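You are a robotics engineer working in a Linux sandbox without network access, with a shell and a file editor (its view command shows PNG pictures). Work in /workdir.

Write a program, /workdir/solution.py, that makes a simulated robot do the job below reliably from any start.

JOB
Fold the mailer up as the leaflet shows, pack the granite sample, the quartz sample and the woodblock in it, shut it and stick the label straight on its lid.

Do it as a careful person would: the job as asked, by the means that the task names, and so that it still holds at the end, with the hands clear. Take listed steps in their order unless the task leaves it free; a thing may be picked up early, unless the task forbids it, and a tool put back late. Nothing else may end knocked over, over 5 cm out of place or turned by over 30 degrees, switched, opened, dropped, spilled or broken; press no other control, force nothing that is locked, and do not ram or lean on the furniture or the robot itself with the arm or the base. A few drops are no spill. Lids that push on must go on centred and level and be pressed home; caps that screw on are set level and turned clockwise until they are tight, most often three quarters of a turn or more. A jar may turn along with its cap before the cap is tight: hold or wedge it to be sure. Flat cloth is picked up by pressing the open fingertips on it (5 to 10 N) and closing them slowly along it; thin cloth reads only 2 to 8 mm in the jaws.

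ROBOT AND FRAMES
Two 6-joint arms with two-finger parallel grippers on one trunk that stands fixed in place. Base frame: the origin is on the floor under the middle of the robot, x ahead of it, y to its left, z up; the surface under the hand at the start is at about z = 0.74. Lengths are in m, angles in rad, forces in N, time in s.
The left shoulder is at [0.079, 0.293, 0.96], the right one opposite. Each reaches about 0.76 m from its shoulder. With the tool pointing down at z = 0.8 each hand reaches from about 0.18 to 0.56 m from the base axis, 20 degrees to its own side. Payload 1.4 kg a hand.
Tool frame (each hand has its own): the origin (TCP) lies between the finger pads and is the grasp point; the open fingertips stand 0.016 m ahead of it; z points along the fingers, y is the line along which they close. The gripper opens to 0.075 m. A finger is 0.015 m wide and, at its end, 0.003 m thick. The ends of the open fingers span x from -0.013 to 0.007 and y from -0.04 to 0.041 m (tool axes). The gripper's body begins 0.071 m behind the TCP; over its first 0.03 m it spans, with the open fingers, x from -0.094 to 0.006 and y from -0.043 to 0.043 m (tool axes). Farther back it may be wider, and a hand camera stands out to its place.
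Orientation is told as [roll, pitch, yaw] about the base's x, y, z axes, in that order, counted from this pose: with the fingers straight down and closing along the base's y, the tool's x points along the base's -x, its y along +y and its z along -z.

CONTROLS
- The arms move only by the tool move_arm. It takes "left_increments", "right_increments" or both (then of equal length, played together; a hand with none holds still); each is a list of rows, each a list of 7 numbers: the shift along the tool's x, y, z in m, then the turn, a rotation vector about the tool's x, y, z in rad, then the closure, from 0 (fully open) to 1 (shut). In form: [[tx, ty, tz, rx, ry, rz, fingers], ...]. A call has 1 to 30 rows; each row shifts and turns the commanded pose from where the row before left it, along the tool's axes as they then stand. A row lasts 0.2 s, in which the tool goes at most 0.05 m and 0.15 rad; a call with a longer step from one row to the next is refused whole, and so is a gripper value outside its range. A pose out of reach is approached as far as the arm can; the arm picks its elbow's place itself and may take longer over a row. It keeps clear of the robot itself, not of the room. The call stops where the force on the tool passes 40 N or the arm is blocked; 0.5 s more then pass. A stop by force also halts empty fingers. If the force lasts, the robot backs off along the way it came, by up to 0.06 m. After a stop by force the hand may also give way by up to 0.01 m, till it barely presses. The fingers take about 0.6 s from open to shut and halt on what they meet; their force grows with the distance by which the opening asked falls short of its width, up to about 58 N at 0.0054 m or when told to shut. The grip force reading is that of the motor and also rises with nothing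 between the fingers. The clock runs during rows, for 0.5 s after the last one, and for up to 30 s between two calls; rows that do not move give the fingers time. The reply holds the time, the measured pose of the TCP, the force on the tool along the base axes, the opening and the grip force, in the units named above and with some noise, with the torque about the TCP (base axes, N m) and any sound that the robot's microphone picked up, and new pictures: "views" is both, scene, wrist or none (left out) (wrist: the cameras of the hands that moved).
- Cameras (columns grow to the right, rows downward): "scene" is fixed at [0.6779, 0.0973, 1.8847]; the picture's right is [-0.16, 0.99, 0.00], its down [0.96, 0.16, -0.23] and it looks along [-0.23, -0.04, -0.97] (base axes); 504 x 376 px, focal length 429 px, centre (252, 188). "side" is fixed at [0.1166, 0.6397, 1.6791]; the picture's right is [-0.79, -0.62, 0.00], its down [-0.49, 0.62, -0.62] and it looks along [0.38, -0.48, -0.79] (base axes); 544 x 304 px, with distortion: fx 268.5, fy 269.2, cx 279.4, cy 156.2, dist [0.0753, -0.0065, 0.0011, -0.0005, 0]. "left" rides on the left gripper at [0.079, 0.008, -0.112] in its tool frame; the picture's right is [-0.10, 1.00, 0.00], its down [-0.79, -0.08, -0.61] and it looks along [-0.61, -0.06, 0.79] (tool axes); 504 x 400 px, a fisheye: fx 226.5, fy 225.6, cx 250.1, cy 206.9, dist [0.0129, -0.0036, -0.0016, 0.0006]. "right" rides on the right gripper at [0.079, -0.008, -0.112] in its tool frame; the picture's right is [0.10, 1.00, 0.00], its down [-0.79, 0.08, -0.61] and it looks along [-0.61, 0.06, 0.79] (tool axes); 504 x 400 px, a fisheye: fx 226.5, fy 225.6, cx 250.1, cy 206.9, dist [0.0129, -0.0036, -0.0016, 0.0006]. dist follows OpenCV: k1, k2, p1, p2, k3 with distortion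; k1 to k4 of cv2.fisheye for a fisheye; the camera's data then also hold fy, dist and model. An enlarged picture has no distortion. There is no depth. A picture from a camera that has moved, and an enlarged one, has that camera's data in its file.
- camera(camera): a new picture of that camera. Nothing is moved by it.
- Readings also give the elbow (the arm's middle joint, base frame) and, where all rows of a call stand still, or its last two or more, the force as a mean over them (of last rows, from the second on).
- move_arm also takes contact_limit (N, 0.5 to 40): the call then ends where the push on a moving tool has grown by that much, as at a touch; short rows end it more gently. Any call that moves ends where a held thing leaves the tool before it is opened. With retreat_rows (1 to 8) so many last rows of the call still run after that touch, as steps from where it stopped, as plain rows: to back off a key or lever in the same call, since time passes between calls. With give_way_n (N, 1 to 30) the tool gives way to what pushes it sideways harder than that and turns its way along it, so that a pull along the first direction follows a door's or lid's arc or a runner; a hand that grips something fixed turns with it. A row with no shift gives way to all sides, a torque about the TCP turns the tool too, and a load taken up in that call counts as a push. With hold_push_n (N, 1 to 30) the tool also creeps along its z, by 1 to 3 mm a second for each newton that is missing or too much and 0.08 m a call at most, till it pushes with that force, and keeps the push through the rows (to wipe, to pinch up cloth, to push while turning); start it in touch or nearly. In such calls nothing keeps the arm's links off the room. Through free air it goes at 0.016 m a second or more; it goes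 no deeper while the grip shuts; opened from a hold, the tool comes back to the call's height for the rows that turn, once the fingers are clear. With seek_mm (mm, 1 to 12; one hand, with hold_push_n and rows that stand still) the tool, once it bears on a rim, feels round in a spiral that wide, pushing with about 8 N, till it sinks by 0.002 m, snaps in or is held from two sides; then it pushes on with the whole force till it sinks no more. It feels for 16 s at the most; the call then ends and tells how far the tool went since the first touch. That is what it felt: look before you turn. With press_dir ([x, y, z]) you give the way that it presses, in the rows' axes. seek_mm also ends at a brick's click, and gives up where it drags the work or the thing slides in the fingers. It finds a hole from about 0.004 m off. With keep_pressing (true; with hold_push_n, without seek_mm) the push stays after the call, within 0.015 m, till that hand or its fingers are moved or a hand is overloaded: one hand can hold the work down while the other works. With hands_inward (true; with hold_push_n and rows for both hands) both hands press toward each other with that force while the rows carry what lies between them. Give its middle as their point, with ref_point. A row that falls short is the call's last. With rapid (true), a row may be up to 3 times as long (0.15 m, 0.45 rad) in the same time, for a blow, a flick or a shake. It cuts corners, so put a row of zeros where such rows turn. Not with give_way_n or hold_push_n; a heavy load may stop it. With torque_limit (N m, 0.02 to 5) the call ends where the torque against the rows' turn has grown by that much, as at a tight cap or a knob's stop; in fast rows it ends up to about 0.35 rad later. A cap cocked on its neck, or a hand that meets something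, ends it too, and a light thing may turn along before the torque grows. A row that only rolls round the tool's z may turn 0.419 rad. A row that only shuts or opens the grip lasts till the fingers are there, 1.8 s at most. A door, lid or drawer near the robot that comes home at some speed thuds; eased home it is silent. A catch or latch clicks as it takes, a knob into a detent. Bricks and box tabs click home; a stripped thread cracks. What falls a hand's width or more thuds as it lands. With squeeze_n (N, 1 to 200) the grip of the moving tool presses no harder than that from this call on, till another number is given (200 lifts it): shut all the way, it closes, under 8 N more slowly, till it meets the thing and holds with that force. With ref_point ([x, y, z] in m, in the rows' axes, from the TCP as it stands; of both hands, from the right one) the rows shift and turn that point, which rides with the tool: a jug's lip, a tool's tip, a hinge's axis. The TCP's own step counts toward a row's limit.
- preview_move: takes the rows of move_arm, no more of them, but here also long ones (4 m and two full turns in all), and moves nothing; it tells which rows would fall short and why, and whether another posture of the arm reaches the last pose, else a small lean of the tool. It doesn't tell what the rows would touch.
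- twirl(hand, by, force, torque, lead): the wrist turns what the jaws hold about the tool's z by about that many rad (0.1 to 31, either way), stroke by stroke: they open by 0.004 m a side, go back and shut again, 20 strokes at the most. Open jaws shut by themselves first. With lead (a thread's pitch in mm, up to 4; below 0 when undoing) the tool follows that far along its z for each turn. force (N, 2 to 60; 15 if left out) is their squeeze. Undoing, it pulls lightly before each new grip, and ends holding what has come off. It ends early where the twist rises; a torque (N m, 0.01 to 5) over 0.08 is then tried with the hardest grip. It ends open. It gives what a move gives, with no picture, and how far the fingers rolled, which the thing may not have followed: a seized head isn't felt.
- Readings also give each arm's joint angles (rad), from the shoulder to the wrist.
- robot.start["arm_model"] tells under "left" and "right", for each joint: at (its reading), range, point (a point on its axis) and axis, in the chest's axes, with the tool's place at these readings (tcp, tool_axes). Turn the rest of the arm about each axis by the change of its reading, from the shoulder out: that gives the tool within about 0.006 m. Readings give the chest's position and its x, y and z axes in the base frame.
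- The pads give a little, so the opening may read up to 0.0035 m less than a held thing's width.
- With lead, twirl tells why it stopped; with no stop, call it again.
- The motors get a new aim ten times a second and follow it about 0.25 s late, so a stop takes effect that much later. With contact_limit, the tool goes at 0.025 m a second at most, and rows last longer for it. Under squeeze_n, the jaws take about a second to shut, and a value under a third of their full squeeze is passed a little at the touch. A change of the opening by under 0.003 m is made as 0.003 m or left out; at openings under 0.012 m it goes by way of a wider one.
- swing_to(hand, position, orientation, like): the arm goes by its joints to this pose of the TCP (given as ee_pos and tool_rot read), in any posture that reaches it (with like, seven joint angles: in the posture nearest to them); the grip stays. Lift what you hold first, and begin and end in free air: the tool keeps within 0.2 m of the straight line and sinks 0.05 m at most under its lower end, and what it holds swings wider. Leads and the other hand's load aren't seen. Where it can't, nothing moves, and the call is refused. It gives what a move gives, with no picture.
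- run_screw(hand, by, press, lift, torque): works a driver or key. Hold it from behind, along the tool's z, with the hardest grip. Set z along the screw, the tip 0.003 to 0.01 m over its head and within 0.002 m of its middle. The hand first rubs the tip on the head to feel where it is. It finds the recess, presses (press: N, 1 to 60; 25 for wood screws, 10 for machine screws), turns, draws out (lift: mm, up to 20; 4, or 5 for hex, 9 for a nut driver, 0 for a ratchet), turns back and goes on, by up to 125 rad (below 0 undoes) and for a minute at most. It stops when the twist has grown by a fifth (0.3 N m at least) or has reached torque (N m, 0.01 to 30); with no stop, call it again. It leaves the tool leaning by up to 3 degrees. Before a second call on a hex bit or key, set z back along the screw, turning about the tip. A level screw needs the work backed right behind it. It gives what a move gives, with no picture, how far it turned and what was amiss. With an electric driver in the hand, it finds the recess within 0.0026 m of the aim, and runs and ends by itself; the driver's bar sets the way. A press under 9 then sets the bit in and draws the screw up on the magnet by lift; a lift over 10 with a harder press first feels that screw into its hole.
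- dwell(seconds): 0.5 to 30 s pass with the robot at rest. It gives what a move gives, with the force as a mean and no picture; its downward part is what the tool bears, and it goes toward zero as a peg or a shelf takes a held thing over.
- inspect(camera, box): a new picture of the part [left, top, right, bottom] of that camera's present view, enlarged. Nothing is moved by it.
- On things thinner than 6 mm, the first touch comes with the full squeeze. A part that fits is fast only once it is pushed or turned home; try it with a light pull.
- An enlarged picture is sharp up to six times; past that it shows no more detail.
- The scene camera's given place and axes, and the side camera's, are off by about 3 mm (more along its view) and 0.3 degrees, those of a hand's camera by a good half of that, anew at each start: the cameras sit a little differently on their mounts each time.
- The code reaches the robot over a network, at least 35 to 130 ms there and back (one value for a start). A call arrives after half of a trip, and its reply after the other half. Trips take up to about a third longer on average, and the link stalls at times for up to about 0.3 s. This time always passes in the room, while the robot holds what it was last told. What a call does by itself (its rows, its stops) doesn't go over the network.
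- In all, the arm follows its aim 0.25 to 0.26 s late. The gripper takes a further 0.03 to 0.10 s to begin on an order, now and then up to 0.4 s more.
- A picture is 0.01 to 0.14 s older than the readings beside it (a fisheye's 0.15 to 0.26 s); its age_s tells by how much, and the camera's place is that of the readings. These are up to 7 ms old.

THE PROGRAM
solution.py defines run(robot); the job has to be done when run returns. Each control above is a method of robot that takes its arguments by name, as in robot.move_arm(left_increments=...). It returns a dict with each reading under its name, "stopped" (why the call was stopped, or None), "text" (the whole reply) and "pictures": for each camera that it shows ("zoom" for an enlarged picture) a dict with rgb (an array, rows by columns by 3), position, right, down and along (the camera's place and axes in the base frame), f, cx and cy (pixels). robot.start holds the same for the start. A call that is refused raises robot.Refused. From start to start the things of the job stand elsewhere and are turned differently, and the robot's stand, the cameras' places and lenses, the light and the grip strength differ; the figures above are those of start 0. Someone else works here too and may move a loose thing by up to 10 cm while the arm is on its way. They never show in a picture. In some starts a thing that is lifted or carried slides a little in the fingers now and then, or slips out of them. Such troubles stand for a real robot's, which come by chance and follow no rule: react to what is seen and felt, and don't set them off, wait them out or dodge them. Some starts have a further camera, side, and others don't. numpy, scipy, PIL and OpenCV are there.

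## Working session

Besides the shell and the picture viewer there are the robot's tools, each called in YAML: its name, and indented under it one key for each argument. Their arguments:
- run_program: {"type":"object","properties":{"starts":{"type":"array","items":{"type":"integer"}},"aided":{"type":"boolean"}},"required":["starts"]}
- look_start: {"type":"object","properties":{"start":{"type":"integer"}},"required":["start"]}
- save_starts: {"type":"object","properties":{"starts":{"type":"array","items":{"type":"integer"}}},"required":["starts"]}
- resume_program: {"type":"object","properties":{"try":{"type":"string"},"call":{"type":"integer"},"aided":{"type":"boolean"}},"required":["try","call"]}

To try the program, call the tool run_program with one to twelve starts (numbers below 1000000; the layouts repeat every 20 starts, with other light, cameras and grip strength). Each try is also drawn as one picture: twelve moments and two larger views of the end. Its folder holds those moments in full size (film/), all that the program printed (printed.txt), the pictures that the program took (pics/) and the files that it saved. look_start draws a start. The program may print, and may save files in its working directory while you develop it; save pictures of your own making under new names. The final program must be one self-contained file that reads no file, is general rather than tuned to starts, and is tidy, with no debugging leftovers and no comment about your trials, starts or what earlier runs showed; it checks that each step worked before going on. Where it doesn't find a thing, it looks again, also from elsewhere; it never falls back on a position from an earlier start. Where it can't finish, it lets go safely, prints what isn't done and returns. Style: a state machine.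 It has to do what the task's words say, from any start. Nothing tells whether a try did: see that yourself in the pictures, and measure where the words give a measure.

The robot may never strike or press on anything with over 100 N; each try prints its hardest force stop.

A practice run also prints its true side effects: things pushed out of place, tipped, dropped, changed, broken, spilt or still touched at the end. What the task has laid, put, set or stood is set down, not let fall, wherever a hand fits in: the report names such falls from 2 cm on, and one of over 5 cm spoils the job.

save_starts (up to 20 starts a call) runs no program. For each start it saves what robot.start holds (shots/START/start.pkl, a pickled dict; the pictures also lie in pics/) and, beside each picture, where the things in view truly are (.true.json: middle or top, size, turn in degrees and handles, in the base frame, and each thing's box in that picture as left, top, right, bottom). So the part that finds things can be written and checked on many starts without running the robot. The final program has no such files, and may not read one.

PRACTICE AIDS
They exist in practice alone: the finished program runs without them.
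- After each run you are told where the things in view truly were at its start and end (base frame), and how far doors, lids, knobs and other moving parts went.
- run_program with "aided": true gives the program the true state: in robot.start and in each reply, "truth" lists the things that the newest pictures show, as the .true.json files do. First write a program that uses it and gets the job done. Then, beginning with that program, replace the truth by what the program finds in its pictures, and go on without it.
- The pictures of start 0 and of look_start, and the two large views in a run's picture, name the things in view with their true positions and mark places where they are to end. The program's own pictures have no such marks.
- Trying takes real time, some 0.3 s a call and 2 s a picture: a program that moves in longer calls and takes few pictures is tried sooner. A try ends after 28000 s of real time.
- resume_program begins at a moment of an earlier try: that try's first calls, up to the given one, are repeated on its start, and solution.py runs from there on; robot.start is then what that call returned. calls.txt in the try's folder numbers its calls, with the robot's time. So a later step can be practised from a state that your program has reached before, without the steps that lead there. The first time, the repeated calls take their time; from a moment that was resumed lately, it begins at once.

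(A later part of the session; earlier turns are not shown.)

run_program:
  starts: [111,114,115,117,118,101,103,105,106,110,112,116]
  aided: true

```text
start 111: the program ran to its end; ended at 881 s after 528 calls; force stops 0; side effects: none; picture: runs/063_start111/film.png
truly, at the start (base frame, m): mailer middle [0.448, 0.02, 0.741], turned -151.0 degrees; granite sample middle [0.585, 0.385, 0.749], turned 67.0 degrees; mailer inside top [0.45, 0.016, 0.743], turned -151.0 degrees; quartz sample middle [0.432, 0.405, 0.749], turned -141.0 degrees; woodblock middle [0.369, -0.315, 0.749], turned 72.0 degrees; label middle [0.478, -0.414, 0.815], turned -81.0 degrees; mailer right inner wall middle [0.269, -0.079, 0.741], turned to 0.0 degrees (shut 90.0, open 0.0); mailer right back ear middle [0.38, -0.119, 0.741], turned to 0.0 degrees (shut 90.0, open 0.0); mailer right wall top middle [0.299, -0.062, 0.741], turned to -0.0 degrees (shut 90.0, open 0.0); mailer front wall middle [0.405, 0.099, 0.741], turned to 0.0 degrees (shut 90.0, open 0.0); mailer right outer wall middle [0.33, -0.045, 0.741], turned to -0.0 degrees (shut 90.0, open 0.0); mailer right lid wing middle [0.434, -0.194, 0.741], turned to 0.0 degrees (shut 90.0, open 0.0); mailer right front ear middle [0.294, 0.037, 0.741], turned to -0.0 degrees (shut 90.0, open 0.0); mailer left front ear middle [0.516, 0.159, 0.741], turned to -0.0 degrees (shut 90.0, open 0.0); mailer back wall middle [0.492, -0.06, 0.741], turned to -0.0 degrees (shut 90.0, open 0.0); mailer left outer wall middle [0.566, 0.085, 0.741], turned to -0.0 degrees (shut 90.0, open 0.0)
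truly, at the end (base frame, m): mailer middle [0.431, 0.039, 0.741], turned -84.0 degrees; granite sample middle [0.432, 0.038, 0.752], turned 96.0 degrees; mailer inside top [0.435, 0.039, 0.743], turned -84.0 degrees; quartz sample middle [0.43, 0.094, 0.752], turned -79.0 degrees; woodblock middle [0.442, -0.016, 0.752], turned 94.0 degrees; label middle [0.478, -0.414, 0.815], turned -81.0 degrees; label feeder middle [0.52, -0.408, 0.777], turned -81.0 degrees; mailer left wall top middle [0.42, 0.138, 0.805], turned to 81.1 degrees (shut 90.0, open 0.0); mailer left front ear middle [0.388, 0.135, 0.771], turned to 89.5 degrees (shut 90.0, open 0.0); mailer left lid wing middle [0.418, 0.128, 0.82], turned to 95.1 degrees (shut 90.0, open 0.0); mailer left outer wall middle [0.419, 0.142, 0.773], turned to 89.6 degrees (shut 90.0, open 0.0); mailer left inner wall middle [0.42, 0.135, 0.775], turned to 98.2 degrees (shut 90.0, open 0.0); mailer left back ear middle [0.451, 0.142, 0.771], turned to 89.5 degrees (shut 90.0, open 0.0)
truly, parts that move: mailer right inner wall turns from 90 (shut) to 0 (open) degrees: 0 at the start, -0.6 to 110.6 on the way, 96.8 at the end; mailer right back ear turns from 90 (shut) to 0 (open) degrees: 0 at the start, 0 to 161.6 on the way, 89.5 at the end; mailer right wall top turns from 90 (shut) to 0 (open) degrees: -0 at the start, -0 to 93.6 on the way, 82.5 at the end; mailer front wall turns from 90 (shut) to 0 (open) degrees: 0 at the start, 0 to 142.6 on the way, 91 at the end; mailer right outer wall turns from 90 (shut) to 0 (open) degrees: -0 at the start, -4.9 to 90 on the way, 89.6 at the end; mailer right lid wing turns from 90 (shut) to 0 (open) degrees: 0 at the start, -1.4 to 166.1 on the way, 98.7 at the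 end; mailer right front ear turns from 90 (shut) to 0 (open) degrees: -0 at the start, -17.9 to 153.7 on the way, 89.5 at the end; mailer left front ear turns from 90 (shut) to 0 (open) degrees: -0 at the start, -17.3 to 156.2 on the way, 89.5 at the end
shut: the tuck flap has come down on the front wall
shut: the lid does not go home
shut: the lid hangs too low for its flap to be tucked in
shut: the lid hangs too low for its flap to be tucked in
Not done: the job stops at the step shut.

start 114: the program ran to its end; ended at 966 s after 548 calls; force stops 1, the hardest at 40 N; side effects: none; picture: runs/063_start114/film.png
truly, at the start (base frame, m): mailer middle [0.472, 0.073, 0.741], turned 57.0 degrees; granite sample middle [0.476, 0.323, 0.749], turned 91.0 degrees; mailer inside top [0.468, 0.075, 0.743], turned 57.0 degrees; quartz sample middle [0.625, 0.345, 0.749], turned -149.0 degrees; woodblock middle [0.474, -0.37, 0.749], turned 66.0 degrees; label middle [0.612, -0.31, 0.815], turned -70.0 degrees; mailer right lid wing middle [0.383, 0.267, 0.741], turned to 0.0 degrees (shut 90.0, open 0.0); mailer tuck flap middle [0.249, 0.217, 0.741], turned to -0.0 degrees (shut 90.0, open 0.0); mailer right back ear middle [0.465, 0.227, 0.741], turned to 0.0 degrees (shut 90.0, open 0.0); label feeder middle [0.653, -0.295, 0.777], turned -70.0 degrees; mailer lid middle [0.321, 0.17, 0.741], turned to -0.0 degrees (shut 90.0, open 0.0)
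truly, at the end (base frame, m): mailer middle [0.416, 0.057, 0.741], turned -86.0 degrees; granite sample middle [0.414, 0.11, 0.752], turned 97.0 degrees; mailer inside top [0.42, 0.057, 0.743], turned -86.0 degrees; quartz sample middle [0.418, 0.056, 0.752], turned -86.0 degrees; woodblock middle [0.422, 0.003, 0.752], turned 91.0 degrees; label middle [0.612, -0.31, 0.815], turned -70.0 degrees; mailer left wall top middle [0.409, 0.157, 0.805], turned to 80.9 degrees (shut 90.0, open 0.0); mailer left lid wing middle [0.407, 0.147, 0.82], turned to 94.1 degrees (shut 90.0, open 0.0); mailer left outer wall middle [0.409, 0.16, 0.773], turned to 89.6 degrees (shut 90.0, open 0.0); mailer left inner wall middle [0.409, 0.153, 0.775], turned to 98.4 degrees (shut 90.0, open 0.0); mailer left back ear middle [0.441, 0.159, 0.771], turned to 89.5 degrees (shut 90.0, open 0.0); mailer tuck flap middle [0.354, 0.053, 0.863], turned to 53.7 degrees (shut 90.0, open 0.0)
truly, parts that move: mailer right lid wing turns from 90 (shut) to 0 (open) degrees: 0 at the start, 0 to 159.8 on the way, 95 at the end; mailer tuck flap turns from 90 (shut) to 0 (open) degrees: -0 at the start, -1.3 to 114.2 on the way, 53.7 at the end; mailer right back ear turns from 90 (shut) to 0 (open) degrees: 0 at the start, 0 to 161.2 on the way, 89.5 at the end; mailer lid turns from 90 (shut) to 0 (open) degrees: -0 at the start, -13.3 to 86.8 on the way, 52.8 at the end; mailer left inner wall turns from 90 (shut) to 0 (open) degrees: 0 at the start, -0.7 to 108.3 on the way, 98.4 at the end; mailer back wall turns from 90 (shut) to 0 (open) degrees: -0 at the start, -0.1 to 91.2 on the way, 91.2 at the end; mailer left lid wing turns from 90 (shut) to 0 (open) degrees: 0 at the start, 0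 to 158.4 on the way, 94.1 at the end; mailer left back ear turns from 90 (shut) to 0 (open) degrees: 0 at the start, 0 to 162.2 on the way, 89.5 at the end
shut: the lid panel is folded by 55 degrees only
shut: the lid hangs too low for its flap to be tucked in
shut: the lid hangs too low for its flap to be tucked in
shut: the lid hangs too low for its flap to be tucked in
Not done: the job stops at the step shut.

start 115: the program ran to its end; ended at 901 s after 524 calls; force stops 0; side effects: none; picture: runs/063_start115/film.png
truly, at the start (base frame, m): mailer middle [0.497, 0.134, 0.741], turned 164.0 degrees; granite sample middle [0.667, 0.324, 0.749], turned 136.0 degrees; mailer inside top [0.496, 0.13, 0.743], turned 164.0 degrees; quartz sample middle [0.407, 0.306, 0.749], turned -77.0 degrees; woodblock middle [0.508, -0.275, 0.749], turned -91.0 degrees; label middle [0.705, -0.188, 0.815], turned -81.0 degrees; mailer right wall top middle [0.333, 0.181, 0.741], turned to -0.0 degrees (shut 90.0, open 0.0); mailer right outer wall middle [0.367, 0.171, 0.741], turned to -0.0 degrees (shut 90.0, open 0.0); mailer right inner wall middle [0.3, 0.19, 0.741], turned to -0.0 degrees (shut 90.0, open 0.0); mailer right front ear middle [0.4, 0.254, 0.741], turned to -0.0 degrees (shut 90.0, open 0.0); mailer right back ear middle [0.351, 0.083, 0.741], turned to 0.0 degrees (shut 90.0, open 0.0); mailer front wall middle [0.521, 0.221, 0.741], turned to 0.0 degrees (shut 90.0, open 0.0); mailer back wall middle [0.472, 0.047, 0.741], turned to -0.0 degrees (shut 90.0, open 0.0); mailer right lid wing middle [0.336, -0.008, 0.741], turned to 0.0 degrees (shut 90.0, open 0.0); mailer lid middle [0.447, -0.039, 0.741], turned to -0.0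 degrees (shut 90.0, open 0.0); mailer left outer wall middle [0.626, 0.097, 0.741], turned to -0.0 degrees (shut 90.0, open 0.0)
truly, at the end (base frame, m): mailer middle [0.411, 0.05, 0.741], turned -89.0 degrees; granite sample middle [0.413, 0.049, 0.752], turned 90.0 degrees; mailer inside top [0.415, 0.05, 0.743], turned -89.0 degrees; quartz sample middle [0.416, 0.103, 0.752], turned -86.0 degrees; woodblock middle [0.414, -0.003, 0.752], turned -94.0 degrees; label middle [0.705, -0.188, 0.815], turned -81.0 degrees; mailer left front ear middle [0.377, 0.15, 0.771], turned to 89.5 degrees (shut 90.0, open 0.0); mailer left wall top middle [0.41, 0.15, 0.805], turned to 80.8 degrees (shut 90.0, open 0.0); mailer left lid wing middle [0.407, 0.14, 0.82], turned to 93.9 degrees (shut 90.0, open 0.0); mailer left outer wall middle [0.41, 0.153, 0.773], turned to 89.6 degrees (shut 90.0, open 0.0); mailer left inner wall middle [0.41, 0.146, 0.775], turned to 98.4 degrees (shut 90.0, open 0.0); mailer left back ear middle [0.442, 0.15, 0.771], turned to 89.5 degrees (shut 90.0, open 0.0); mailer tuck flap middle [0.349, 0.049, 0.864], turned to 54.1 degrees (shut 90.0, open 0.0)
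truly, parts that move: mailer right wall top turns from 90 (shut) to 0 (open) degrees: -0 at the start, -0 to 96.7 on the way, 80.6 at the end; mailer right outer wall turns from 90 (shut) to 0 (open) degrees: -0 at the start, -0.1 to 91.3 on the way, 89.6 at the end; mailer right inner wall turns from 90 (shut) to 0 (open) degrees: -0 at the start, -1.6 to 110.8 on the way, 98.7 at the end; mailer right front ear turns from 90 (shut) to 0 (open) degrees: -0 at the start, -20.9 to 155.7 on the way, 89.5 at the end; mailer right back ear turns from 90 (shut) to 0 (open) degrees: 0 at the start, 0 to 160.2 on the way, 89.5 at the end; mailer front wall turns from 90 (shut) to 0 (open) degrees: 0 at the start, -0.1 to 143.9 on the way, 91 at the end; mailer back wall turns from 90 (shut) to 0 (open) degrees: -0 at the start, -0.1 to 91.2 on the way, 91.2 at the end; mailer right lid wing turns from 90 (shut) to 0 (open) degrees: 0 at the start, 0 to 165.3 on the way, 97.8 at the end
shut: the lid panel is folded by 54 degrees only
shut: the lid hangs too low for its flap to be tucked in
shut: the lid hangs too low for its flap to be tucked in
shut: the lid hangs too low for its flap to be tucked in
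Not done: the job stops at the step shut.

start 117: the program ran to its end; ended at 1505 s after 845 calls; force stops 1, the hardest at 40 N; side effects: none; picture: runs/063_start117/film.png
truly, at the start (base frame, m): mailer middle [0.449, 0.017, 0.741], turned -102.0 degrees; granite sample middle [0.299, 0.302, 0.749], turned 5.0 degrees; mailer inside top [0.453, 0.017, 0.743], turned -102.0 degrees; quartz sample middle [0.437, 0.355, 0.749], turned 76.0 degrees; woodblock middle [0.316, -0.298, 0.749], turned 171.0 degrees; label middle [0.524, -0.238, 0.815], turned -121.0 degrees; mailer right front ear middle [0.335, -0.087, 0.741], turned to -0.0 degrees (shut 90.0, open 0.0); mailer right wall top middle [0.413, -0.149, 0.741], turned to 0.0 degrees (shut 90.0, open 0.0); mailer right inner wall middle [0.406, -0.182, 0.741], turned to 0.0 degrees (shut 90.0, open 0.0); mailer right outer wall middle [0.42, -0.115, 0.741], turned to -0.0 degrees (shut 90.0, open 0.0); mailer left front ear middle [0.388, 0.16, 0.741], turned to -0.0 degrees (shut 90.0, open 0.0); mailer front wall middle [0.361, 0.036, 0.741], turned to 0.0 degrees (shut 90.0, open 0.0); mailer right back ear middle [0.509, -0.125, 0.741], turned to 0.0 degrees (shut 90.0, open 0.0); mailer left outer wall middle [0.477, 0.149, 0.741], turned to -0.0 degrees (shut 90.0, open 0.0); mailer left wall top middle [0.485, 0.183, 0.741], turned to 0.0 degrees (shut 90.0, open 0.0); mailer left inner wall middle [0.492, 0.217, 0.741], turned to 0.0 degrees (shut 90.0, open 0.0)
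truly, at the end (base frame, m): mailer middle [0.392, 0.144, 0.741], turned -74.0 degrees; granite sample middle [0.298, 0.352, 0.749], turned 3.0 degrees; mailer inside top [0.396, 0.145, 0.743], turned -74.0 degrees; quartz sample middle [0.45, 0.379, 0.749], turned 77.0 degrees; woodblock middle [0.316, -0.298, 0.749], turned 171.0 degrees; label middle [0.524, -0.238, 0.815], turned -121.0 degrees; mailer left lid wing middle [0.422, 0.273, 0.862], turned to 0.3 degrees (shut 90.0, open 0.0); mailer left wall top middle [0.364, 0.241, 0.805], turned to 83.8 degrees (shut 90.0, open 0.0); mailer left front ear middle [0.333, 0.232, 0.771], turned to 89.5 degrees (shut 90.0, open 0.0); mailer left outer wall middle [0.363, 0.244, 0.773], turned to 89.6 degrees (shut 90.0, open 0.0); mailer left inner wall middle [0.365, 0.237, 0.774], turned to 95.5 degrees (shut 90.0, open 0.0); mailer left back ear middle [0.397, 0.25, 0.773], turned to 89.5 degrees (shut 90.0, open 0.0); mailer tuck flap middle [0.459, 0.164, 0.947], turned to -0.1 degrees (shut 90.0, open 0.0); mailer front wall middle [0.336, 0.128, 0.773], turned to 90.9 degrees (shut 90.0, open 0.0); mailer lid middle [0.454, 0.162, 0.862], turned to -1.1 degrees (shut 90.0, open 0.0); mailer back wall middle [0.45, 0.161, 0.773], turned to 87.7 degrees (shut 90.0, open 0.0)
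truly, parts that move: mailer right front ear turns from 90 (shut) to 0 (open) degrees: -0 at the start, -21.8 to 154.8 on the way, 87.6 at the end; mailer right wall top turns from 90 (shut) to 0 (open) degrees: 0 at the start, -140 to 104.6 on the way, -63.6 at the end; mailer right inner wall turns from 90 (shut) to 0 (open) degrees: 0 at the start, -0.5 to 159 on the way, 94.3 at the end; mailer right outer wall turns from 90 (shut) to 0 (open) degrees: -0 at the start, -13.5 to 90.4 on the way, 50.8 at the end; mailer left front ear turns from 90 (shut) to 0 (open) degrees: -0 at the start, -21.6 to 160.3 on the way, 89.5 at the end; mailer front wall turns from 90 (shut) to 0 (open) degrees: 0 at the start, 0 to 144.2 on the way, 90.9 at the end; mailer right back ear turns from 90 (shut) to 0 (open) degrees: 0 at the start, 0 to 161.6 on the way, 86.2 at the end; mailer left outer wall turns from 90 (shut) to 0 (open) degrees: -0 at the start, -0 to 90.2 on the way, 89.6 at the end
second_side: the right side's tabs do not click home
second_side: a move was stopped on its way
second_side: the right side's tabs do not click home
second_side: a move was stopped on its way
Not done: the job stops at the step second_side.

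start 118: the program ran to its end; ended at 842 s after 467 calls; force stops 0; side effects: none; picture: runs/063_start118/film.png
truly, at the start (base frame, m): mailer middle [0.455, 0.194, 0.741], turned -84.0 degrees; granite sample middle [0.389, 0.473, 0.749], turned 37.0 degrees; mailer inside top [0.459, 0.194, 0.743], turned -84.0 degrees; quartz sample middle [0.538, 0.426, 0.749], turned 91.0 degrees; woodblock middle [0.364, -0.202, 0.749], turned 129.0 degrees; label middle [0.689, -0.212, 0.815], turned -67.0 degrees; mailer right front ear middle [0.378, 0.06, 0.741], turned to -0.0 degrees (shut 90.0, open 0.0); mailer right inner wall middle [0.474, -0.009, 0.741], turned to 0.0 degrees (shut 90.0, open 0.0); mailer right wall top middle [0.471, 0.025, 0.741], turned to 0.0 degrees (shut 90.0, open 0.0); mailer right outer wall middle [0.468, 0.06, 0.741], turned to -0.0 degrees (shut 90.0, open 0.0); mailer front wall middle [0.365, 0.185, 0.741], turned to 0.0 degrees (shut 90.0, open 0.0); mailer right back ear middle [0.556, 0.077, 0.741], turned to 0.0 degrees (shut 90.0, open 0.0); mailer left front ear middle [0.354, 0.311, 0.741], turned to -0.0 degrees (shut 90.0, open 0.0); mailer left inner wall middle [0.435, 0.397, 0.741], turned to 0.0 degrees (shut 90.0, open 0.0); mailer left wall top middle [0.439, 0.363, 0.741], turned to 0.0 degrees (shut 90.0, open 0.0); mailer left outer wall middle [0.442, 0.328, 0.741], turned to -0.0 degrees (shut 90.0, open 0.0)
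truly, at the end (base frame, m): mailer middle [0.402, 0.048, 0.741], turned -88.0 degrees; granite sample middle [0.402, 0.045, 0.752], turned 92.0 degrees; mailer inside top [0.406, 0.048, 0.743], turned -88.0 degrees; quartz sample middle [0.403, 0.1, 0.752], turned 95.0 degrees; woodblock middle [0.411, -0.006, 0.752], turned 91.0 degrees; label middle [0.689, -0.212, 0.815], turned -67.0 degrees; mailer left wall top middle [0.399, 0.148, 0.805], turned to 79.5 degrees (shut 90.0, open 0.0); mailer left front ear middle [0.367, 0.147, 0.771], turned to 89.5 degrees (shut 90.0, open 0.0); mailer left lid wing middle [0.396, 0.137, 0.82], turned to 95.2 degrees (shut 90.0, open 0.0); mailer left outer wall middle [0.399, 0.151, 0.773], turned to 89.7 degrees (shut 90.0, open 0.0); mailer left inner wall middle [0.399, 0.144, 0.775], turned to 99.8 degrees (shut 90.0, open 0.0); mailer left back ear middle [0.431, 0.149, 0.771], turned to 89.5 degrees (shut 90.0, open 0.0); mailer tuck flap middle [0.341, 0.046, 0.865], turned to 52.8 degrees (shut 90.0, open 0.0)
truly, parts that move: mailer right front ear turns from 90 (shut) to 0 (open) degrees: -0 at the start, -18.7 to 156.2 on the way, 89.5 at the end; mailer right inner wall turns from 90 (shut) to 0 (open) degrees: 0 at the start, -0.6 to 103.4 on the way, 98.4 at the end; mailer right wall top turns from 90 (shut) to 0 (open) degrees: 0 at the start, 0 to 94.8 on the way, 80.9 at the end; mailer right outer wall turns from 90 (shut) to 0 (open) degrees: -0 at the start, -0.1 to 89.7 on the way, 89.6 at the end; mailer front wall turns from 90 (shut) to 0 (open) degrees: 0 at the start, 0 to 143.1 on the way, 91 at the end; mailer right back ear turns from 90 (shut) to 0 (open) degrees: 0 at the start, 0 to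 162.7 on the way, 89.5 at the end; mailer left front ear turns from 90 (shut) to 0 (open) degrees: -0 at the start, -6.4 to 157.6 on the way, 89.5 at the end; mailer left inner wall turns from 90 (shut) to 0 (open) degrees: 0 at the start, -0.5 to 114 on the way, 99.8 at the end
shut: the lid panel is folded by 54 degrees only
shut: the lid hangs too low for its flap to be tucked in
shut: the lid hangs too low for its flap to be tucked in
shut: the lid hangs too low for its flap to be tucked in
Not done: the job stops at the step shut.

start 101: the program ran to its end; ended at 912 s after 539 calls; force stops 0; side effects: none; picture: runs/063_start101/film.png
truly, at the start (base frame, m): mailer middle [0.349, 0.118, 0.741], turned -74.0 degrees; granite sample middle [0.379, 0.472, 0.749], turned 8.0 degrees; mailer inside top [0.353, 0.119, 0.743], turned -74.0 degrees; quartz sample middle [0.514, 0.456, 0.749], turned 43.0 degrees; woodblock middle [0.255, -0.219, 0.749], turned 59.0 degrees; label middle [0.392, -0.309, 0.815], turned -99.0 degrees; mailer left wall top middle [0.303, 0.281, 0.741], turned to 0.0 degrees (shut 90.0, open 0.0); mailer left outer wall middle [0.312, 0.248, 0.741], turned to -0.0 degrees (shut 90.0, open 0.0); mailer right front ear middle [0.298, -0.028, 0.741], turned to -0.0 degrees (shut 90.0, open 0.0); mailer left inner wall middle [0.293, 0.314, 0.741], turned to 0.0 degrees (shut 90.0, open 0.0); mailer left front ear middle [0.229, 0.215, 0.741], turned to -0.0 degrees (shut 90.0, open 0.0); mailer front wall middle [0.262, 0.093, 0.741], turned to 0.0 degrees (shut 90.0, open 0.0); mailer left back ear middle [0.4, 0.263, 0.741], turned to 0.0 degrees (shut 90.0, open 0.0); mailer right outer wall middle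 [0.386, -0.012, 0.741], turned to -0.0 degrees (shut 90.0, open 0.0); mailer right wall top middle [0.395, -0.046, 0.741], turned to 0.0 degrees (shut 90.0, open 0.0); mailer right inner wall middle [0.405, -0.079, 0.741], turned to 0.0 degrees (shut 90.0, open 0.0)
truly, at the end (base frame, m): mailer middle [0.388, 0.046, 0.741], turned -92.0 degrees; granite sample middle [0.388, 0.046, 0.752], turned -93.0 degrees; mailer inside top [0.392, 0.046, 0.743], turned -92.0 degrees; quartz sample middle [0.388, 0.098, 0.752], turned 92.0 degrees; woodblock middle [0.39, -0.007, 0.752], turned 84.0 degrees; label middle [0.388, 0.018, 0.804], turned -93.0 degrees; label feeder middle [0.435, -0.315, 0.777], turned -99.0 degrees; mailer left front ear middle [0.359, 0.147, 0.772], turned to 89.5 degrees (shut 90.0, open 0.0); mailer left wall top middle [0.392, 0.146, 0.805], turned to 80.8 degrees (shut 90.0, open 0.0); mailer left outer wall middle [0.392, 0.15, 0.773], turned to 89.6 degrees (shut 90.0, open 0.0); mailer left inner wall middle [0.392, 0.142, 0.775], turned to 98.4 degrees (shut 90.0, open 0.0); mailer left lid wing middle [0.393, 0.137, 0.779], turned to 92.8 degrees (shut 90.0, open 0.0); mailer left back ear middle [0.424, 0.145, 0.771], turned to 89.5 degrees (shut 90.0, open 0.0)
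truly, parts that move: mailer left wall top turns from 90 (shut) to 0 (open) degrees: 0 at the start, 0 to 98.1 on the way, 80.8 at the end; mailer left outer wall turns from 90 (shut) to 0 (open) degrees: -0 at the start, -0 to 90.4 on the way, 89.6 at the end; mailer right front ear turns from 90 (shut) to 0 (open) degrees: -0 at the start, -26.3 to 156.2 on the way, 89.5 at the end; mailer left inner wall turns from 90 (shut) to 0 (open) degrees: 0 at the start, -1.6 to 106.9 on the way, 98.4 at the end; mailer left front ear turns from 90 (shut) to 0 (open) degrees: -0 at the start, -26.2 to 157.4 on the way, 89.5 at the end; mailer front wall turns from 90 (shut) to 0 (open) degrees: 0 at the start, 0 to 145.8 on the way, 89.3 at the end; mailer left back ear turns from 90 (shut) to 0 (open) degrees: 0 at the start, 0 to 161.9 on the way, 89.5 at the end; mailer right outer wall turns from 90 (shut) to 0 (open) degrees: -0 at the start, -4.2 to 90 on the way, 89.6 at the end

start 103: the program ran to its end; ended at 1121 s after 651 calls; force stops 0; side effects: none; picture: runs/063_start103/film.png
truly, at the start (base frame, m): mailer middle [0.454, -0.037, 0.741], turned -106.0 degrees; granite sample middle [0.538, 0.384, 0.749], turned -96.0 degrees; mailer inside top [0.458, -0.038, 0.743], turned -106.0 degrees; quartz sample middle [0.627, 0.218, 0.749], turned 64.0 degrees; woodblock middle [0.433, -0.449, 0.749], turned -84.0 degrees; label middle [0.567, -0.387, 0.815], turned -88.0 degrees; mailer right front ear middle [0.334, -0.133, 0.741], turned to -0.0 degrees (shut 90.0, open 0.0); mailer right wall top middle [0.407, -0.2, 0.741], turned to 0.0 degrees (shut 90.0, open 0.0); mailer right outer wall middle [0.417, -0.167, 0.741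], turned to -0.0 degrees (shut 90.0, open 0.0); mailer right inner wall middle [0.398, -0.233, 0.741], turned to 0.0 degrees (shut 90.0, open 0.0); mailer front wall middle [0.368, -0.012, 0.741], turned to 0.0 degrees (shut 90.0, open 0.0); mailer right back ear middle [0.505, -0.183, 0.741], turned to 0.0 degrees (shut 90.0, open 0.0); mailer back wall middle [0.541, -0.062, 0.741], turned to -0.0 degrees (shut 90.0, open 0.0); mailer left front ear middle [0.404, 0.109, 0.741], turned to -0.0 degrees (shut 90.0, open 0.0); mailer right lid wing middle [0.595, -0.198, 0.741], turned to 0.0 degrees (shut 90.0, open 0.0); mailer left outer wall middle [0.492, 0.093, 0.741], turned to -0.0 degrees (shut 90.0, open 0.0)
truly, at the end (base frame, m): mailer middle [0.403, 0.049, 0.741], turned -86.0 degrees; granite sample middle [0.403, 0.049, 0.752], turned -86.0 degrees; mailer inside top [0.407, 0.049, 0.743], turned -86.0 degrees; quartz sample middle [0.401, 0.101, 0.752], turned 98.0 degrees; woodblock middle [0.41, -0.003, 0.752], turned -88.0 degrees; label middle [0.567, -0.387, 0.815], turned -88.0 degrees; mailer left wall top middle [0.395, 0.149, 0.805], turned to 80.2 degrees (shut 90.0, open 0.0); mailer left front ear middle [0.363, 0.146, 0.771], turned to 89.5 degrees (shut 90.0, open 0.0); mailer left lid wing middle [0.393, 0.139, 0.82], turned to 94.1 degrees (shut 90.0, open 0.0); mailer left outer wall middle [0.395, 0.152, 0.773], turned to 89.6 degrees (shut 90.0, open 0.0); mailer left inner wall middle [0.396, 0.145, 0.775], turned to 99.1 degrees (shut 90.0, open 0.0); mailer left back ear middle [0.427, 0.151, 0.771], turned to 89.5 degrees (shut 90.0, open 0.0); label feeder middle [0.61, -0.385, 0.777], turned -88.0 degrees; mailer tuck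 flap middle [0.341, 0.044, 0.864], turned to 53.1 degrees (shut 90.0, open 0.0)
truly, parts that move: mailer right front ear turns from 90 (shut) to 0 (open) degrees: -0 at the start, -21 to 154.2 on the way, 89.5 at the end; mailer right wall top turns from 90 (shut) to 0 (open) degrees: 0 at the start, 0 to 94.5 on the way, 79.7 at the end; mailer right outer wall turns from 90 (shut) to 0 (open) degrees: -0 at the start, -0 to 90 on the way, 89.7 at the end; mailer right inner wall turns from 90 (shut) to 0 (open) degrees: 0 at the start, -0.5 to 110.6 on the way, 99.5 at the end; mailer front wall turns from 90 (shut) to 0 (open) degrees: 0 at the start, 0 to 143.9 on the way, 91 at the end; mailer right back ear turns from 90 (shut) to 0 (open) degrees: 0 at the start, 0 to 160.8 on the way, 89.5 at the end; mailer back wall turns from 90 (shut) to 0 (open) degrees: -0 at the start, -0 to 91.3 on the way, 91.2 at the end; mailer left front ear turns from 90 (shut) to 0 (open) degrees: -0 at the start, -8.5 to 156 on the way, 89.5 at the end
first_side: the left side's tabs do not click home
shut: the lid panel is folded by 54 degrees only
shut: the lid hangs too low for its flap to be tucked in
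shut: the lid hangs too low for its flap to be tucked in
shut: the lid hangs too low for its flap to be tucked in
Not done: the job stops at the step shut.

start 105: the program ran to its end; ended at 947 s after 535 calls; force stops 2, the hardest at 40 N; side effects: none; picture: runs/063_start105/film.png
truly, at the start (base frame, m): mailer middle [0.36, 0.131, 0.741], turned -118.0 degrees; granite sample middle [0.37, 0.403, 0.749], turned 160.0 degrees; mailer inside top [0.364, 0.129, 0.743], turned -118.0 degrees; quartz sample middle [0.504, 0.367, 0.749], turned -61.0 degrees; woodblock middle [0.355, -0.211, 0.749], turned 49.0 degrees; label middle [0.621, -0.227, 0.815], turned -105.0 degrees; mailer right inner wall middle [0.265, -0.05, 0.741], turned to 0.0 degrees (shut 90.0, open 0.0); mailer right wall top middle [0.281, -0.019, 0.741], turned to 0.0 degrees (shut 90.0, open 0.0); mailer left front ear middle [0.34, 0.284, 0.741], turned to -0.0 degrees (shut 90.0, open 0.0); mailer right outer wall middle [0.297, 0.011, 0.741], turned to 0.0 degrees (shut 90.0, open 0.0); mailer left outer wall middle [0.423, 0.251, 0.741], turned to 0.0 degrees (shut 90.0, open 0.0); mailer front wall middle [0.28, 0.173, 0.741], turned to -0.0 degrees (shut 90.0, open 0.0); mailer left wall top middle [0.439, 0.281, 0.741], turned to 0.0 degrees (shut 90.0, open 0.0); mailer right front ear middle [0.223, 0.061, 0.741], turned to -0.0 degrees (shut 90.0, open 0.0); mailer right back ear middle [0.381, -0.022, 0.741], turned to 0.0 degrees (shut 90.0, open 0.0); mailer left inner wall middle [0.455, 0.312, 0.741], turned to 0.0 degrees (shut 90.0, open 0.0)
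truly, at the end (base frame, m): mailer middle [0.412, 0.045, 0.741], turned -89.0 degrees; granite sample middle [0.411, 0.098, 0.752], turned 95.0 degrees; mailer inside top [0.416, 0.045, 0.743], turned -89.0 degrees; quartz sample middle [0.416, 0.046, 0.752], turned -89.0 degrees; woodblock middle [0.418, -0.007, 0.752], turned 88.0 degrees; label middle [0.621, -0.227, 0.815], turned -105.0 degrees; mailer left front ear middle [0.378, 0.145, 0.771], turned to 89.5 degrees (shut 90.0, open 0.0); mailer left wall top middle [0.41, 0.146, 0.805], turned to 80.9 degrees (shut 90.0, open 0.0); mailer left lid wing middle [0.408, 0.134, 0.82], turned to 97.6 degrees (shut 90.0, open 0.0); mailer left outer wall middle [0.41, 0.149, 0.773], turned to 89.6 degrees (shut 90.0, open 0.0); mailer left inner wall middle [0.41, 0.142, 0.775], turned to 98.3 degrees (shut 90.0, open 0.0); mailer left back ear middle [0.442, 0.146, 0.771], turned to 89.5 degrees (shut 90.0, open 0.0); mailer tuck flap middle [0.351, 0.044, 0.865], turned to 52.9 degrees (shut 90.0, open 0.0)
truly, parts that move: mailer right inner wall turns from 90 (shut) to 0 (open) degrees: 0 at the start, -0.3 to 110.6 on the way, 96.1 at the end; mailer right wall top turns from 90 (shut) to 0 (open) degrees: 0 at the start, 0 to 93.9 on the way, 83.2 at the end; mailer left front ear turns from 90 (shut) to 0 (open) degrees: -0 at the start, -10.9 to 153 on the way, 89.5 at the end; mailer right outer wall turns from 90 (shut) to 0 (open) degrees: 0 at the start, -2.8 to 90 on the way, 89.6 at the end; mailer left outer wall turns from 90 (shut) to 0 (open) degrees: 0 at the start, 0 to 90.4 on the way, 89.6 at the end; mailer front wall turns from 90 (shut) to 0 (open) degrees: -0 at the start, -0 to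 145.3 on the way, 91 at the end; mailer left wall top turns from 90 (shut) to 0 (open) degrees: 0 at the start, 0 to 97.9 on the way, 80.9 at the end; mailer right front ear turns from 90 (shut) to 0 (open) degrees: -0 at the start, -25.1 to 155.7 on the way, 89.5 at the end
front_wall: a move was stopped on its way
ears: a move was stopped on its way
shut: the lid panel is folded by 54 degrees only
shut: the lid hangs too low for its flap to be tucked in
shut: the lid hangs too low for its flap to be tucked in
shut: the lid hangs too low for its flap to be tucked in
Not done: the job stops at the step shut.

start 106: the program ran to its end; ended at 1296 s after 756 calls; force stops 1, the hardest at 46 N; side effects: none; picture: runs/063_start106/film.png
truly, at the start (base frame, m): mailer middle [0.49, -0.028, 0.741], turned 14.0 degrees; granite sample middle [0.292, 0.241, 0.749], turned 68.0 degrees; mailer inside top [0.489, -0.024, 0.743], turned 14.0 degrees; quartz sample middle [0.397, 0.41, 0.749], turned 116.0 degrees; woodblock middle [0.269, -0.184, 0.749], turned 28.0 degrees; label middle [0.44, -0.254, 0.815], turned -98.0 degrees; mailer left inner wall middle [0.292, -0.078, 0.741], turned to 0.0 degrees (shut 90.0, open 0.0); mailer left wall top middle [0.325, -0.07, 0.741], turned to 0.0 degrees (shut 90.0, open 0.0); mailer left outer wall middle [0.359, -0.061, 0.741], turned to -0.0 degrees (shut 90.0, open 0.0); mailer left front ear middle [0.389, -0.146, 0.741], turned to -0.0 degrees (shut 90.0, open 0.0); mailer left back ear middle [0.346, 0.027, 0.741], turned to 0.0 degrees (shut 90.0, open 0.0); mailer left lid wing middle [0.334, 0.118, 0.741], turned to 0.0 degrees (shut 90.0, open 0.0); label feeder middle [0.483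, -0.26, 0.777], turned -98.0 degrees; mailer front wall middle [0.512, -0.116, 0.741], turned to 0.0 degrees (shut 90.0, open 0.0); mailer tuck flap middle [0.425, 0.229, 0.741], turned to -0.0 degrees (shut 90.0, open 0.0); mailer back wall middle [0.468, 0.06, 0.741], turned to -0.0 degrees (shut 90.0, open 0.0)
truly, at the end (base frame, m): mailer middle [0.382, 0.021, 0.741], turned -77.0 degrees; granite sample middle [0.281, 0.385, 0.749], turned 63.0 degrees; mailer inside top [0.386, 0.022, 0.743], turned -77.0 degrees; quartz sample middle [0.412, 0.434, 0.749], turned 115.0 degrees; woodblock middle [0.272, -0.24, 0.749], turned 27.0 degrees; label middle [0.44, -0.254, 0.815], turned -98.0 degrees; mailer left inner wall middle [0.346, 0.186, 0.793], turned to 40.3 degrees (shut 90.0, open 0.0); mailer left wall top middle [0.346, 0.184, 0.759], turned to 36.6 degrees (shut 90.0, open 0.0); label feeder middle [0.483, -0.26, 0.777], turned -98.0 degrees; mailer left outer wall middle [0.353, 0.152, 0.749], turned to 13.7 degrees (shut 90.0, open 0.0); mailer left front ear middle [0.319, 0.113, 0.778], turned to 82.3 degrees (shut 90.0, open 0.0); mailer right inner wall middle [0.42, -0.148, 0.808], turned to 1.9 degrees (shut 90.0, open 0.0); mailer left back ear middle [0.425, 0.136, 0.781], turned to 83.9 degrees (shut 90.0, open 0.0); mailer right wall top middle [0.417, -0.134, 0.777], turned to 32.3 degrees (shut 90.0, open 0.0); mailer right front ear middle [0.363, -0.097, 0.777], turned to 65.3 degrees (shut 90.0, open 0.0); mailer left lid wing middle [0.509, 0.167, 0.815], turned to -1.1 degrees (shut 90.0, open 0.0)
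truly, parts that move: mailer left inner wall turns from 90 (shut) to 0 (open) degrees: 0 at the start, -1.6 to 112.9 on the way, 40.3 at the end; mailer left wall top turns from 90 (shut) to 0 (open) degrees: 0 at the start, -3.7 to 84.9 on the way, 36.6 at the end; mailer left outer wall turns from 90 (shut) to 0 (open) degrees: -0 at the start, -0.3 to 92 on the way, 13.7 at the end; mailer left front ear turns from 90 (shut) to 0 (open) degrees: -0 at the start, -18.7 to 157.5 on the way, 82.3 at the end; mailer left back ear turns from 90 (shut) to 0 (open) degrees: 0 at the start, 0 to 160.5 on the way, 83.9 at the end; mailer left lid wing turns from 90 (shut) to 0 (open) degrees: 0 at the start, -1.5 to 0.8 on the way, -1.1 at the end; mailer front wall turns from 90 (shut) to 0 (open) degrees: 0 at the start, -0.1 to 143.1 on the way, 74.1 at the end; mailer tuck flap turns from 90 (shut) to 0 (open) degrees: -0 at the start, -0 to 0.4 on the way, 0.3 at the end
first_side: a move was stopped on its way
first_side: the left side's tabs do not click home
letting go: the mailer is not to be made out
letting go: the mailer is not to be made out
letting go: the mailer is not to be made out
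letting go: the mailer is not to be made out
back_wall: a move was stopped on its way
back_wall: the back wall's ear is not in the jaws
back_wall: the back wall's ear is not in the jaws
back_wall: the back wall's ear is not in the jaws
Not done: the job stops at the step back_wall.

start 110: the program ran to its end; ended at 2019 s after 1182 calls; force stops 0; side effects: none; picture: runs/063_start110/film.png
truly, at the start (base frame, m): mailer middle [0.453, 0.157, 0.741], turned 49.0 degrees; granite sample middle [0.602, 0.427, 0.749], turned -116.0 degrees; mailer inside top [0.45, 0.16, 0.743], turned 49.0 degrees; quartz sample middle [0.326, 0.418, 0.749], turned -109.0 degrees; woodblock middle [0.386, -0.279, 0.749], turned 125.0 degrees; label middle [0.546, -0.13, 0.815], turned -98.0 degrees; mailer left inner wall middle [0.318, 0.003, 0.741], turned to 0.0 degrees (shut 90.0, open 0.0); mailer left wall top middle [0.341, 0.029, 0.741], turned to 0.0 degrees (shut 90.0, open 0.0); mailer lid middle [0.318, 0.275, 0.741], turned to -0.0 degrees (shut 90.0, open 0.0); mailer tuck flap middle [0.253, 0.331, 0.741], turned to -0.0 degrees (shut 90.0, open 0.0); mailer left lid wing middle [0.241, 0.189, 0.741], turned to 0.0 degrees (shut 90.0, open 0.0); mailer left outer wall middle [0.364, 0.056, 0.741], turned to -0.0 degrees (shut 90.0, open 0.0); mailer back wall middle [0.384, 0.217, 0.741], turned to -0.0 degrees (shut 90.0, open 0.0); mailer left front ear middle [0.437, 0.003, 0.741], turned to -0.0 degrees (shut 90.0, open 0.0); mailer left back ear middle [0.302, 0.121, 0.741], turned to 0.0 degrees (shut 90.0, open 0.0); mailer right lid wing middle [0.393, 0.363, 0.741], turned to 0.0 degrees (shut 90.0, open 0.0)
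truly, at the end (base frame, m): mailer middle [0.369, 0.028, 0.741], turned -95.0 degrees; granite sample middle [0.596, 0.446, 0.749], turned -118.0 degrees; mailer inside top [0.373, 0.028, 0.743], turned -95.0 degrees; quartz sample middle [0.347, 0.485, 0.749], turned -118.0 degrees; woodblock middle [0.386, -0.279, 0.749], turned 125.0 degrees; label middle [0.546, -0.13, 0.815], turned -98.0 degrees; mailer left inner wall middle [0.384, 0.216, 0.783], turned to 25.7 degrees (shut 90.0, open 0.0); mailer right inner wall middle [0.353, -0.165, 0.78], turned to 0.2 degrees (shut 90.0, open 0.0); mailer left wall top middle [0.383, 0.196, 0.756], turned to 17.3 degrees (shut 90.0, open 0.0); mailer left front ear middle [0.342, 0.135, 0.774], turned to 80.7 degrees (shut 90.0, open 0.0); mailer left outer wall middle [0.38, 0.162, 0.748], turned to 11.5 degrees (shut 90.0, open 0.0); mailer right wall top middle [0.355, -0.139, 0.757], turned to 29.4 degrees (shut 90.0, open 0.0); mailer right outer wall middle [0.358, -0.106, 0.748], turned to 12.0 degrees (shut 90.0, open 0.0); mailer right front ear middle [0.322, -0.08, 0.774], turned to 65.1 degrees (shut 90.0, open 0.0); mailer left back ear middle [0.438, 0.124, 0.781], turned to 86.1 degrees (shut 90.0, open 0.0)
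truly, parts that move: mailer left inner wall turns from 90 (shut) to 0 (open) degrees: 0 at the start, -1 to 111.7 on the way, 25.7 at the end; mailer left wall top turns from 90 (shut) to 0 (open) degrees: 0 at the start, -2.8 to 83 on the way, 17.3 at the end; mailer lid turns from 90 (shut) to 0 (open) degrees: -0 at the start, -4.1 to 0.1 on the way, -1.5 at the end; mailer tuck flap turns from 90 (shut) to 0 (open) degrees: -0 at the start, -0.3 to 0.3 on the way, -0.2 at the end; mailer left lid wing turns from 90 (shut) to 0 (open) degrees: 0 at the start, -2.5 to 10.5 on the way, 8.4 at the end; mailer left outer wall turns from 90 (shut) to 0 (open) degrees: -0 at the start, -0.2 to 90.4 on the way, 11.5 at the end; mailer back wall turns from 90 (shut) to 0 (open) degrees: -0 at the start, -0.2 to 92.3 on the way, 46.3 at the end; mailer left front ear turns from 90 (shut) to 0 (open) degrees: -0 at the start, -6.5 to 155.5 on the way, 80.7 at the end
first_side: the left side's tabs do not click home
first_side: the left side's tabs do not click home
first_side: the left side's tabs do not click home
first_side: the left side's tabs do not click home
Not done: the job stops at the step first_side.

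start 112: the program ran to its end; ended at 852 s after 520 calls; force stops 0; side effects: none; picture: runs/063_start112/film.png
truly, at the start (base frame, m): mailer middle [0.426, 0.05, 0.741], turned -74.0 degrees; granite sample middle [0.359, 0.374, 0.749], turned 96.0 degrees; mailer inside top [0.43, 0.051, 0.743], turned -74.0 degrees; quartz sample middle [0.451, 0.307, 0.749], turned 0.0 degrees; woodblock middle [0.331, -0.282, 0.749], turned -76.0 degrees; label middle [0.525, -0.244, 0.815], turned -72.0 degrees; mailer left front ear middle [0.306, 0.147, 0.741], turned to -0.0 degrees (shut 90.0, open 0.0); mailer right front ear middle [0.375, -0.095, 0.741], turned to -0.0 degrees (shut 90.0, open 0.0); mailer left wall top middle [0.379, 0.214, 0.741], turned to 0.0 degrees (shut 90.0, open 0.0); mailer left outer wall middle [0.389, 0.18, 0.741], turned to -0.0 degrees (shut 90.0, open 0.0); mailer left inner wall middle [0.37, 0.247, 0.741], turned to 0.0 degrees (shut 90.0, open 0.0); mailer front wall middle [0.339, 0.026, 0.741], turned to 0.0 degrees (shut 90.0, open 0.0); mailer right outer wall middle [0.463, -0.08, 0.741], turned to -0.0 degrees (shut 90.0, open 0.0); mailer left back ear middle [0.477, 0.196, 0.741], turned to 0.0 degrees (shut 90.0, open 0.0); mailer right wall top middle [0.472, -0.113, 0.741], turned to 0.0 degrees (shut 90.0, open 0.0); mailer right inner wall middle [0.482, -0.146, 0.741], turned to 0.0 degrees (shut 90.0, open 0.0)
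truly, at the end (base frame, m): mailer middle [0.396, 0.08, 0.741], turned -87.0 degrees; granite sample middle [0.359, 0.374, 0.749], turned 96.0 degrees; mailer inside top [0.4, 0.08, 0.743], turned -87.0 degrees; quartz sample middle [0.506, 0.336, 0.749], turned 0.0 degrees; woodblock middle [0.331, -0.282, 0.749], turned -76.0 degrees; label middle [0.525, -0.244, 0.815], turned -72.0 degrees; mailer left wall top middle [0.389, 0.226, 0.792], turned to 22.8 degrees (shut 90.0, open 0.0); mailer left inner wall middle [0.39, 0.199, 0.809], turned to 82.6 degrees (shut 90.0, open 0.0); mailer left outer wall middle [0.39, 0.204, 0.765], turned to 48.9 degrees (shut 90.0, open 0.0); mailer left back ear middle [0.453, 0.186, 0.781], turned to 82.8 degrees (shut 90.0, open 0.0); mailer right inner wall middle [0.405, -0.094, 0.808], turned to 2.3 degrees (shut 90.0, open 0.0); mailer left lid wing middle [0.541, 0.203, 0.819], turned to 5.8 degrees (shut 90.0, open 0.0); mailer front wall middle [0.335, 0.077, 0.773], turned to 85.6 degrees (shut 90.0, open 0.0)
truly, parts that move: mailer left front ear turns from 90 (shut) to 0 (open) degrees: -0 at the start, -21.4 to 159 on the way, 83.6 at the end; mailer right front ear turns from 90 (shut) to 0 (open) degrees: -0 at the start, -21.5 to 153.7 on the way, 80.4 at the end; mailer left wall top turns from 90 (shut) to 0 (open) degrees: 0 at the start, -5.9 to 82.1 on the way, 22.8 at the end; mailer left outer wall turns from 90 (shut) to 0 (open) degrees: -0 at the start, -0 to 90.5 on the way, 48.9 at the end; mailer left inner wall turns from 90 (shut) to 0 (open) degrees: 0 at the start, -1.6 to 145.3 on the way, 82.6 at the end; mailer front wall turns from 90 (shut) to 0 (open) degrees: 0 at the start, 0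 to 144.1 on the way, 85.6 at the end; mailer right outer wall turns from 90 (shut) to 0 (open) degrees: -0 at the start, -4.2 to 88.7 on the way, 31.4 at the end; mailer left back ear turns from 90 (shut) to 0 (open) degrees: 0 at the start, 0 to 157.8 on the way, 82.8 at the end
first_side: the left side's tabs do not click home
back_wall: the back wall does not stand up
back_wall: the back wall does not stand up
back_wall: the back wall does not stand up
back_wall: the back wall does not stand up
Not done: the job stops at the step back_wall.

start 116: the program ran to its end; ended at 1196 s after 729 calls; force stops 0; side effects: none; picture: runs/063_start116/film.png
truly, at the start (base frame, m): mailer middle [0.352, 0.002, 0.741], turned 29.0 degrees; granite sample middle [0.365, 0.371, 0.749], turned 68.0 degrees; mailer inside top [0.35, 0.006, 0.743], turned 29.0 degrees; quartz sample middle [0.526, 0.446, 0.749], turned -139.0 degrees; woodblock middle [0.308, -0.274, 0.749], turned -148.0 degrees; label middle [0.411, -0.256, 0.815], turned -63.0 degrees; mailer lid middle [0.266, 0.16, 0.741], turned to -0.0 degrees (shut 90.0, open 0.0); mailer back wall middle [0.309, 0.082, 0.741], turned to -0.0 degrees (shut 90.0, open 0.0); mailer left lid wing middle [0.165, 0.105, 0.741], turned to 0.0 degrees (shut 90.0, open 0.0); mailer left back ear middle [0.199, 0.02, 0.741], turned to 0.0 degrees (shut 90.0, open 0.0); mailer tuck flap middle [0.225, 0.235, 0.741], turned to -0.0 degrees (shut 90.0, open 0.0); mailer right lid wing middle [0.367, 0.216, 0.741], turned to 0.0 degrees (shut 90.0, open 0.0); mailer right back ear middle [0.42, 0.141, 0.741], turned to 0.0 degrees (shut 90.0, open 0.0); label feeder middle [0.45, -0.237, 0.777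], turned -63.0 degrees; mailer left outer wall middle [0.234, -0.062, 0.741], turned to -0.0 degrees (shut 90.0, open 0.0); mailer left wall top middle [0.203, -0.079, 0.741], turned to -0.0 degrees (shut 90.0, open 0.0)
truly, at the end (base frame, m): mailer middle [0.397, 0.092, 0.741], turned -87.0 degrees; granite sample middle [0.395, 0.142, 0.752], turned 98.0 degrees; mailer inside top [0.401, 0.092, 0.743], turned -87.0 degrees; quartz sample middle [0.4, 0.09, 0.752], turned -87.0 degrees; woodblock middle [0.405, 0.04, 0.752], turned -90.0 degrees; label middle [0.398, 0.066, 0.804], turned -86.0 degrees; mailer left wall top middle [0.392, 0.192, 0.805], turned to 79.1 degrees (shut 90.0, open 0.0); mailer left front ear middle [0.358, 0.19, 0.772], turned to 89.5 degrees (shut 90.0, open 0.0); mailer left outer wall middle [0.391, 0.195, 0.773], turned to 89.7 degrees (shut 90.0, open 0.0); mailer left inner wall middle [0.392, 0.188, 0.775], turned to 100.2 degrees (shut 90.0, open 0.0); label feeder middle [0.45, -0.237, 0.777], turned -63.0 degrees; mailer left lid wing middle [0.393, 0.182, 0.779], turned to 92.9 degrees (shut 90.0, open 0.0); mailer left back ear middle [0.424, 0.194, 0.771], turned to 89.5 degrees (shut 90.0, open 0.0); mailer front wall middle [0.338, 0.088, 0.773], turned to 89.2 degrees (shut 90.0, open 0.0); mailer tuck flap middle [0.341, 0.088, 0.772], turned to 88.4 degrees (shut 90.0, open 0.0); mailer lid middle [0.398, 0.092, 0.802], turned to 91.2 degrees (shut 90.0, open 0.0)
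truly, parts that move: mailer lid turns from 90 (shut) to 0 (open) degrees: -0 at the start, -13.4 to 91.5 on the way, 91.2 at the end; mailer back wall turns from 90 (shut) to 0 (open) degrees: -0 at the start, -0.1 to 91.6 on the way, 91.2 at the end; mailer left lid wing turns from 90 (shut) to 0 (open) degrees: 0 at the start, -2.7 to 156.6 on the way, 92.9 at the end; mailer left back ear turns from 90 (shut) to 0 (open) degrees: 0 at the start, 0 to 159.3 on the way, 89.5 at the end; mailer tuck flap turns from 90 (shut) to 0 (open) degrees: -0 at the start, -0 to 118.4 on the way, 88.4 at the end; mailer right lid wing turns from 90 (shut) to 0 (open) degrees: 0 at the start, 0 to 157.4 on the way, 93.5 at the end; mailer right back ear turns from 90 (shut) to 0 (open) degrees: 0 at the start, 0 to 158 on the way, 89.5 at the end; mailer left outer wall turns from 90 (shut) to 0 (open) degrees: -0 at the start, -0 to 90.4 on the way, 89.7 at the end
```

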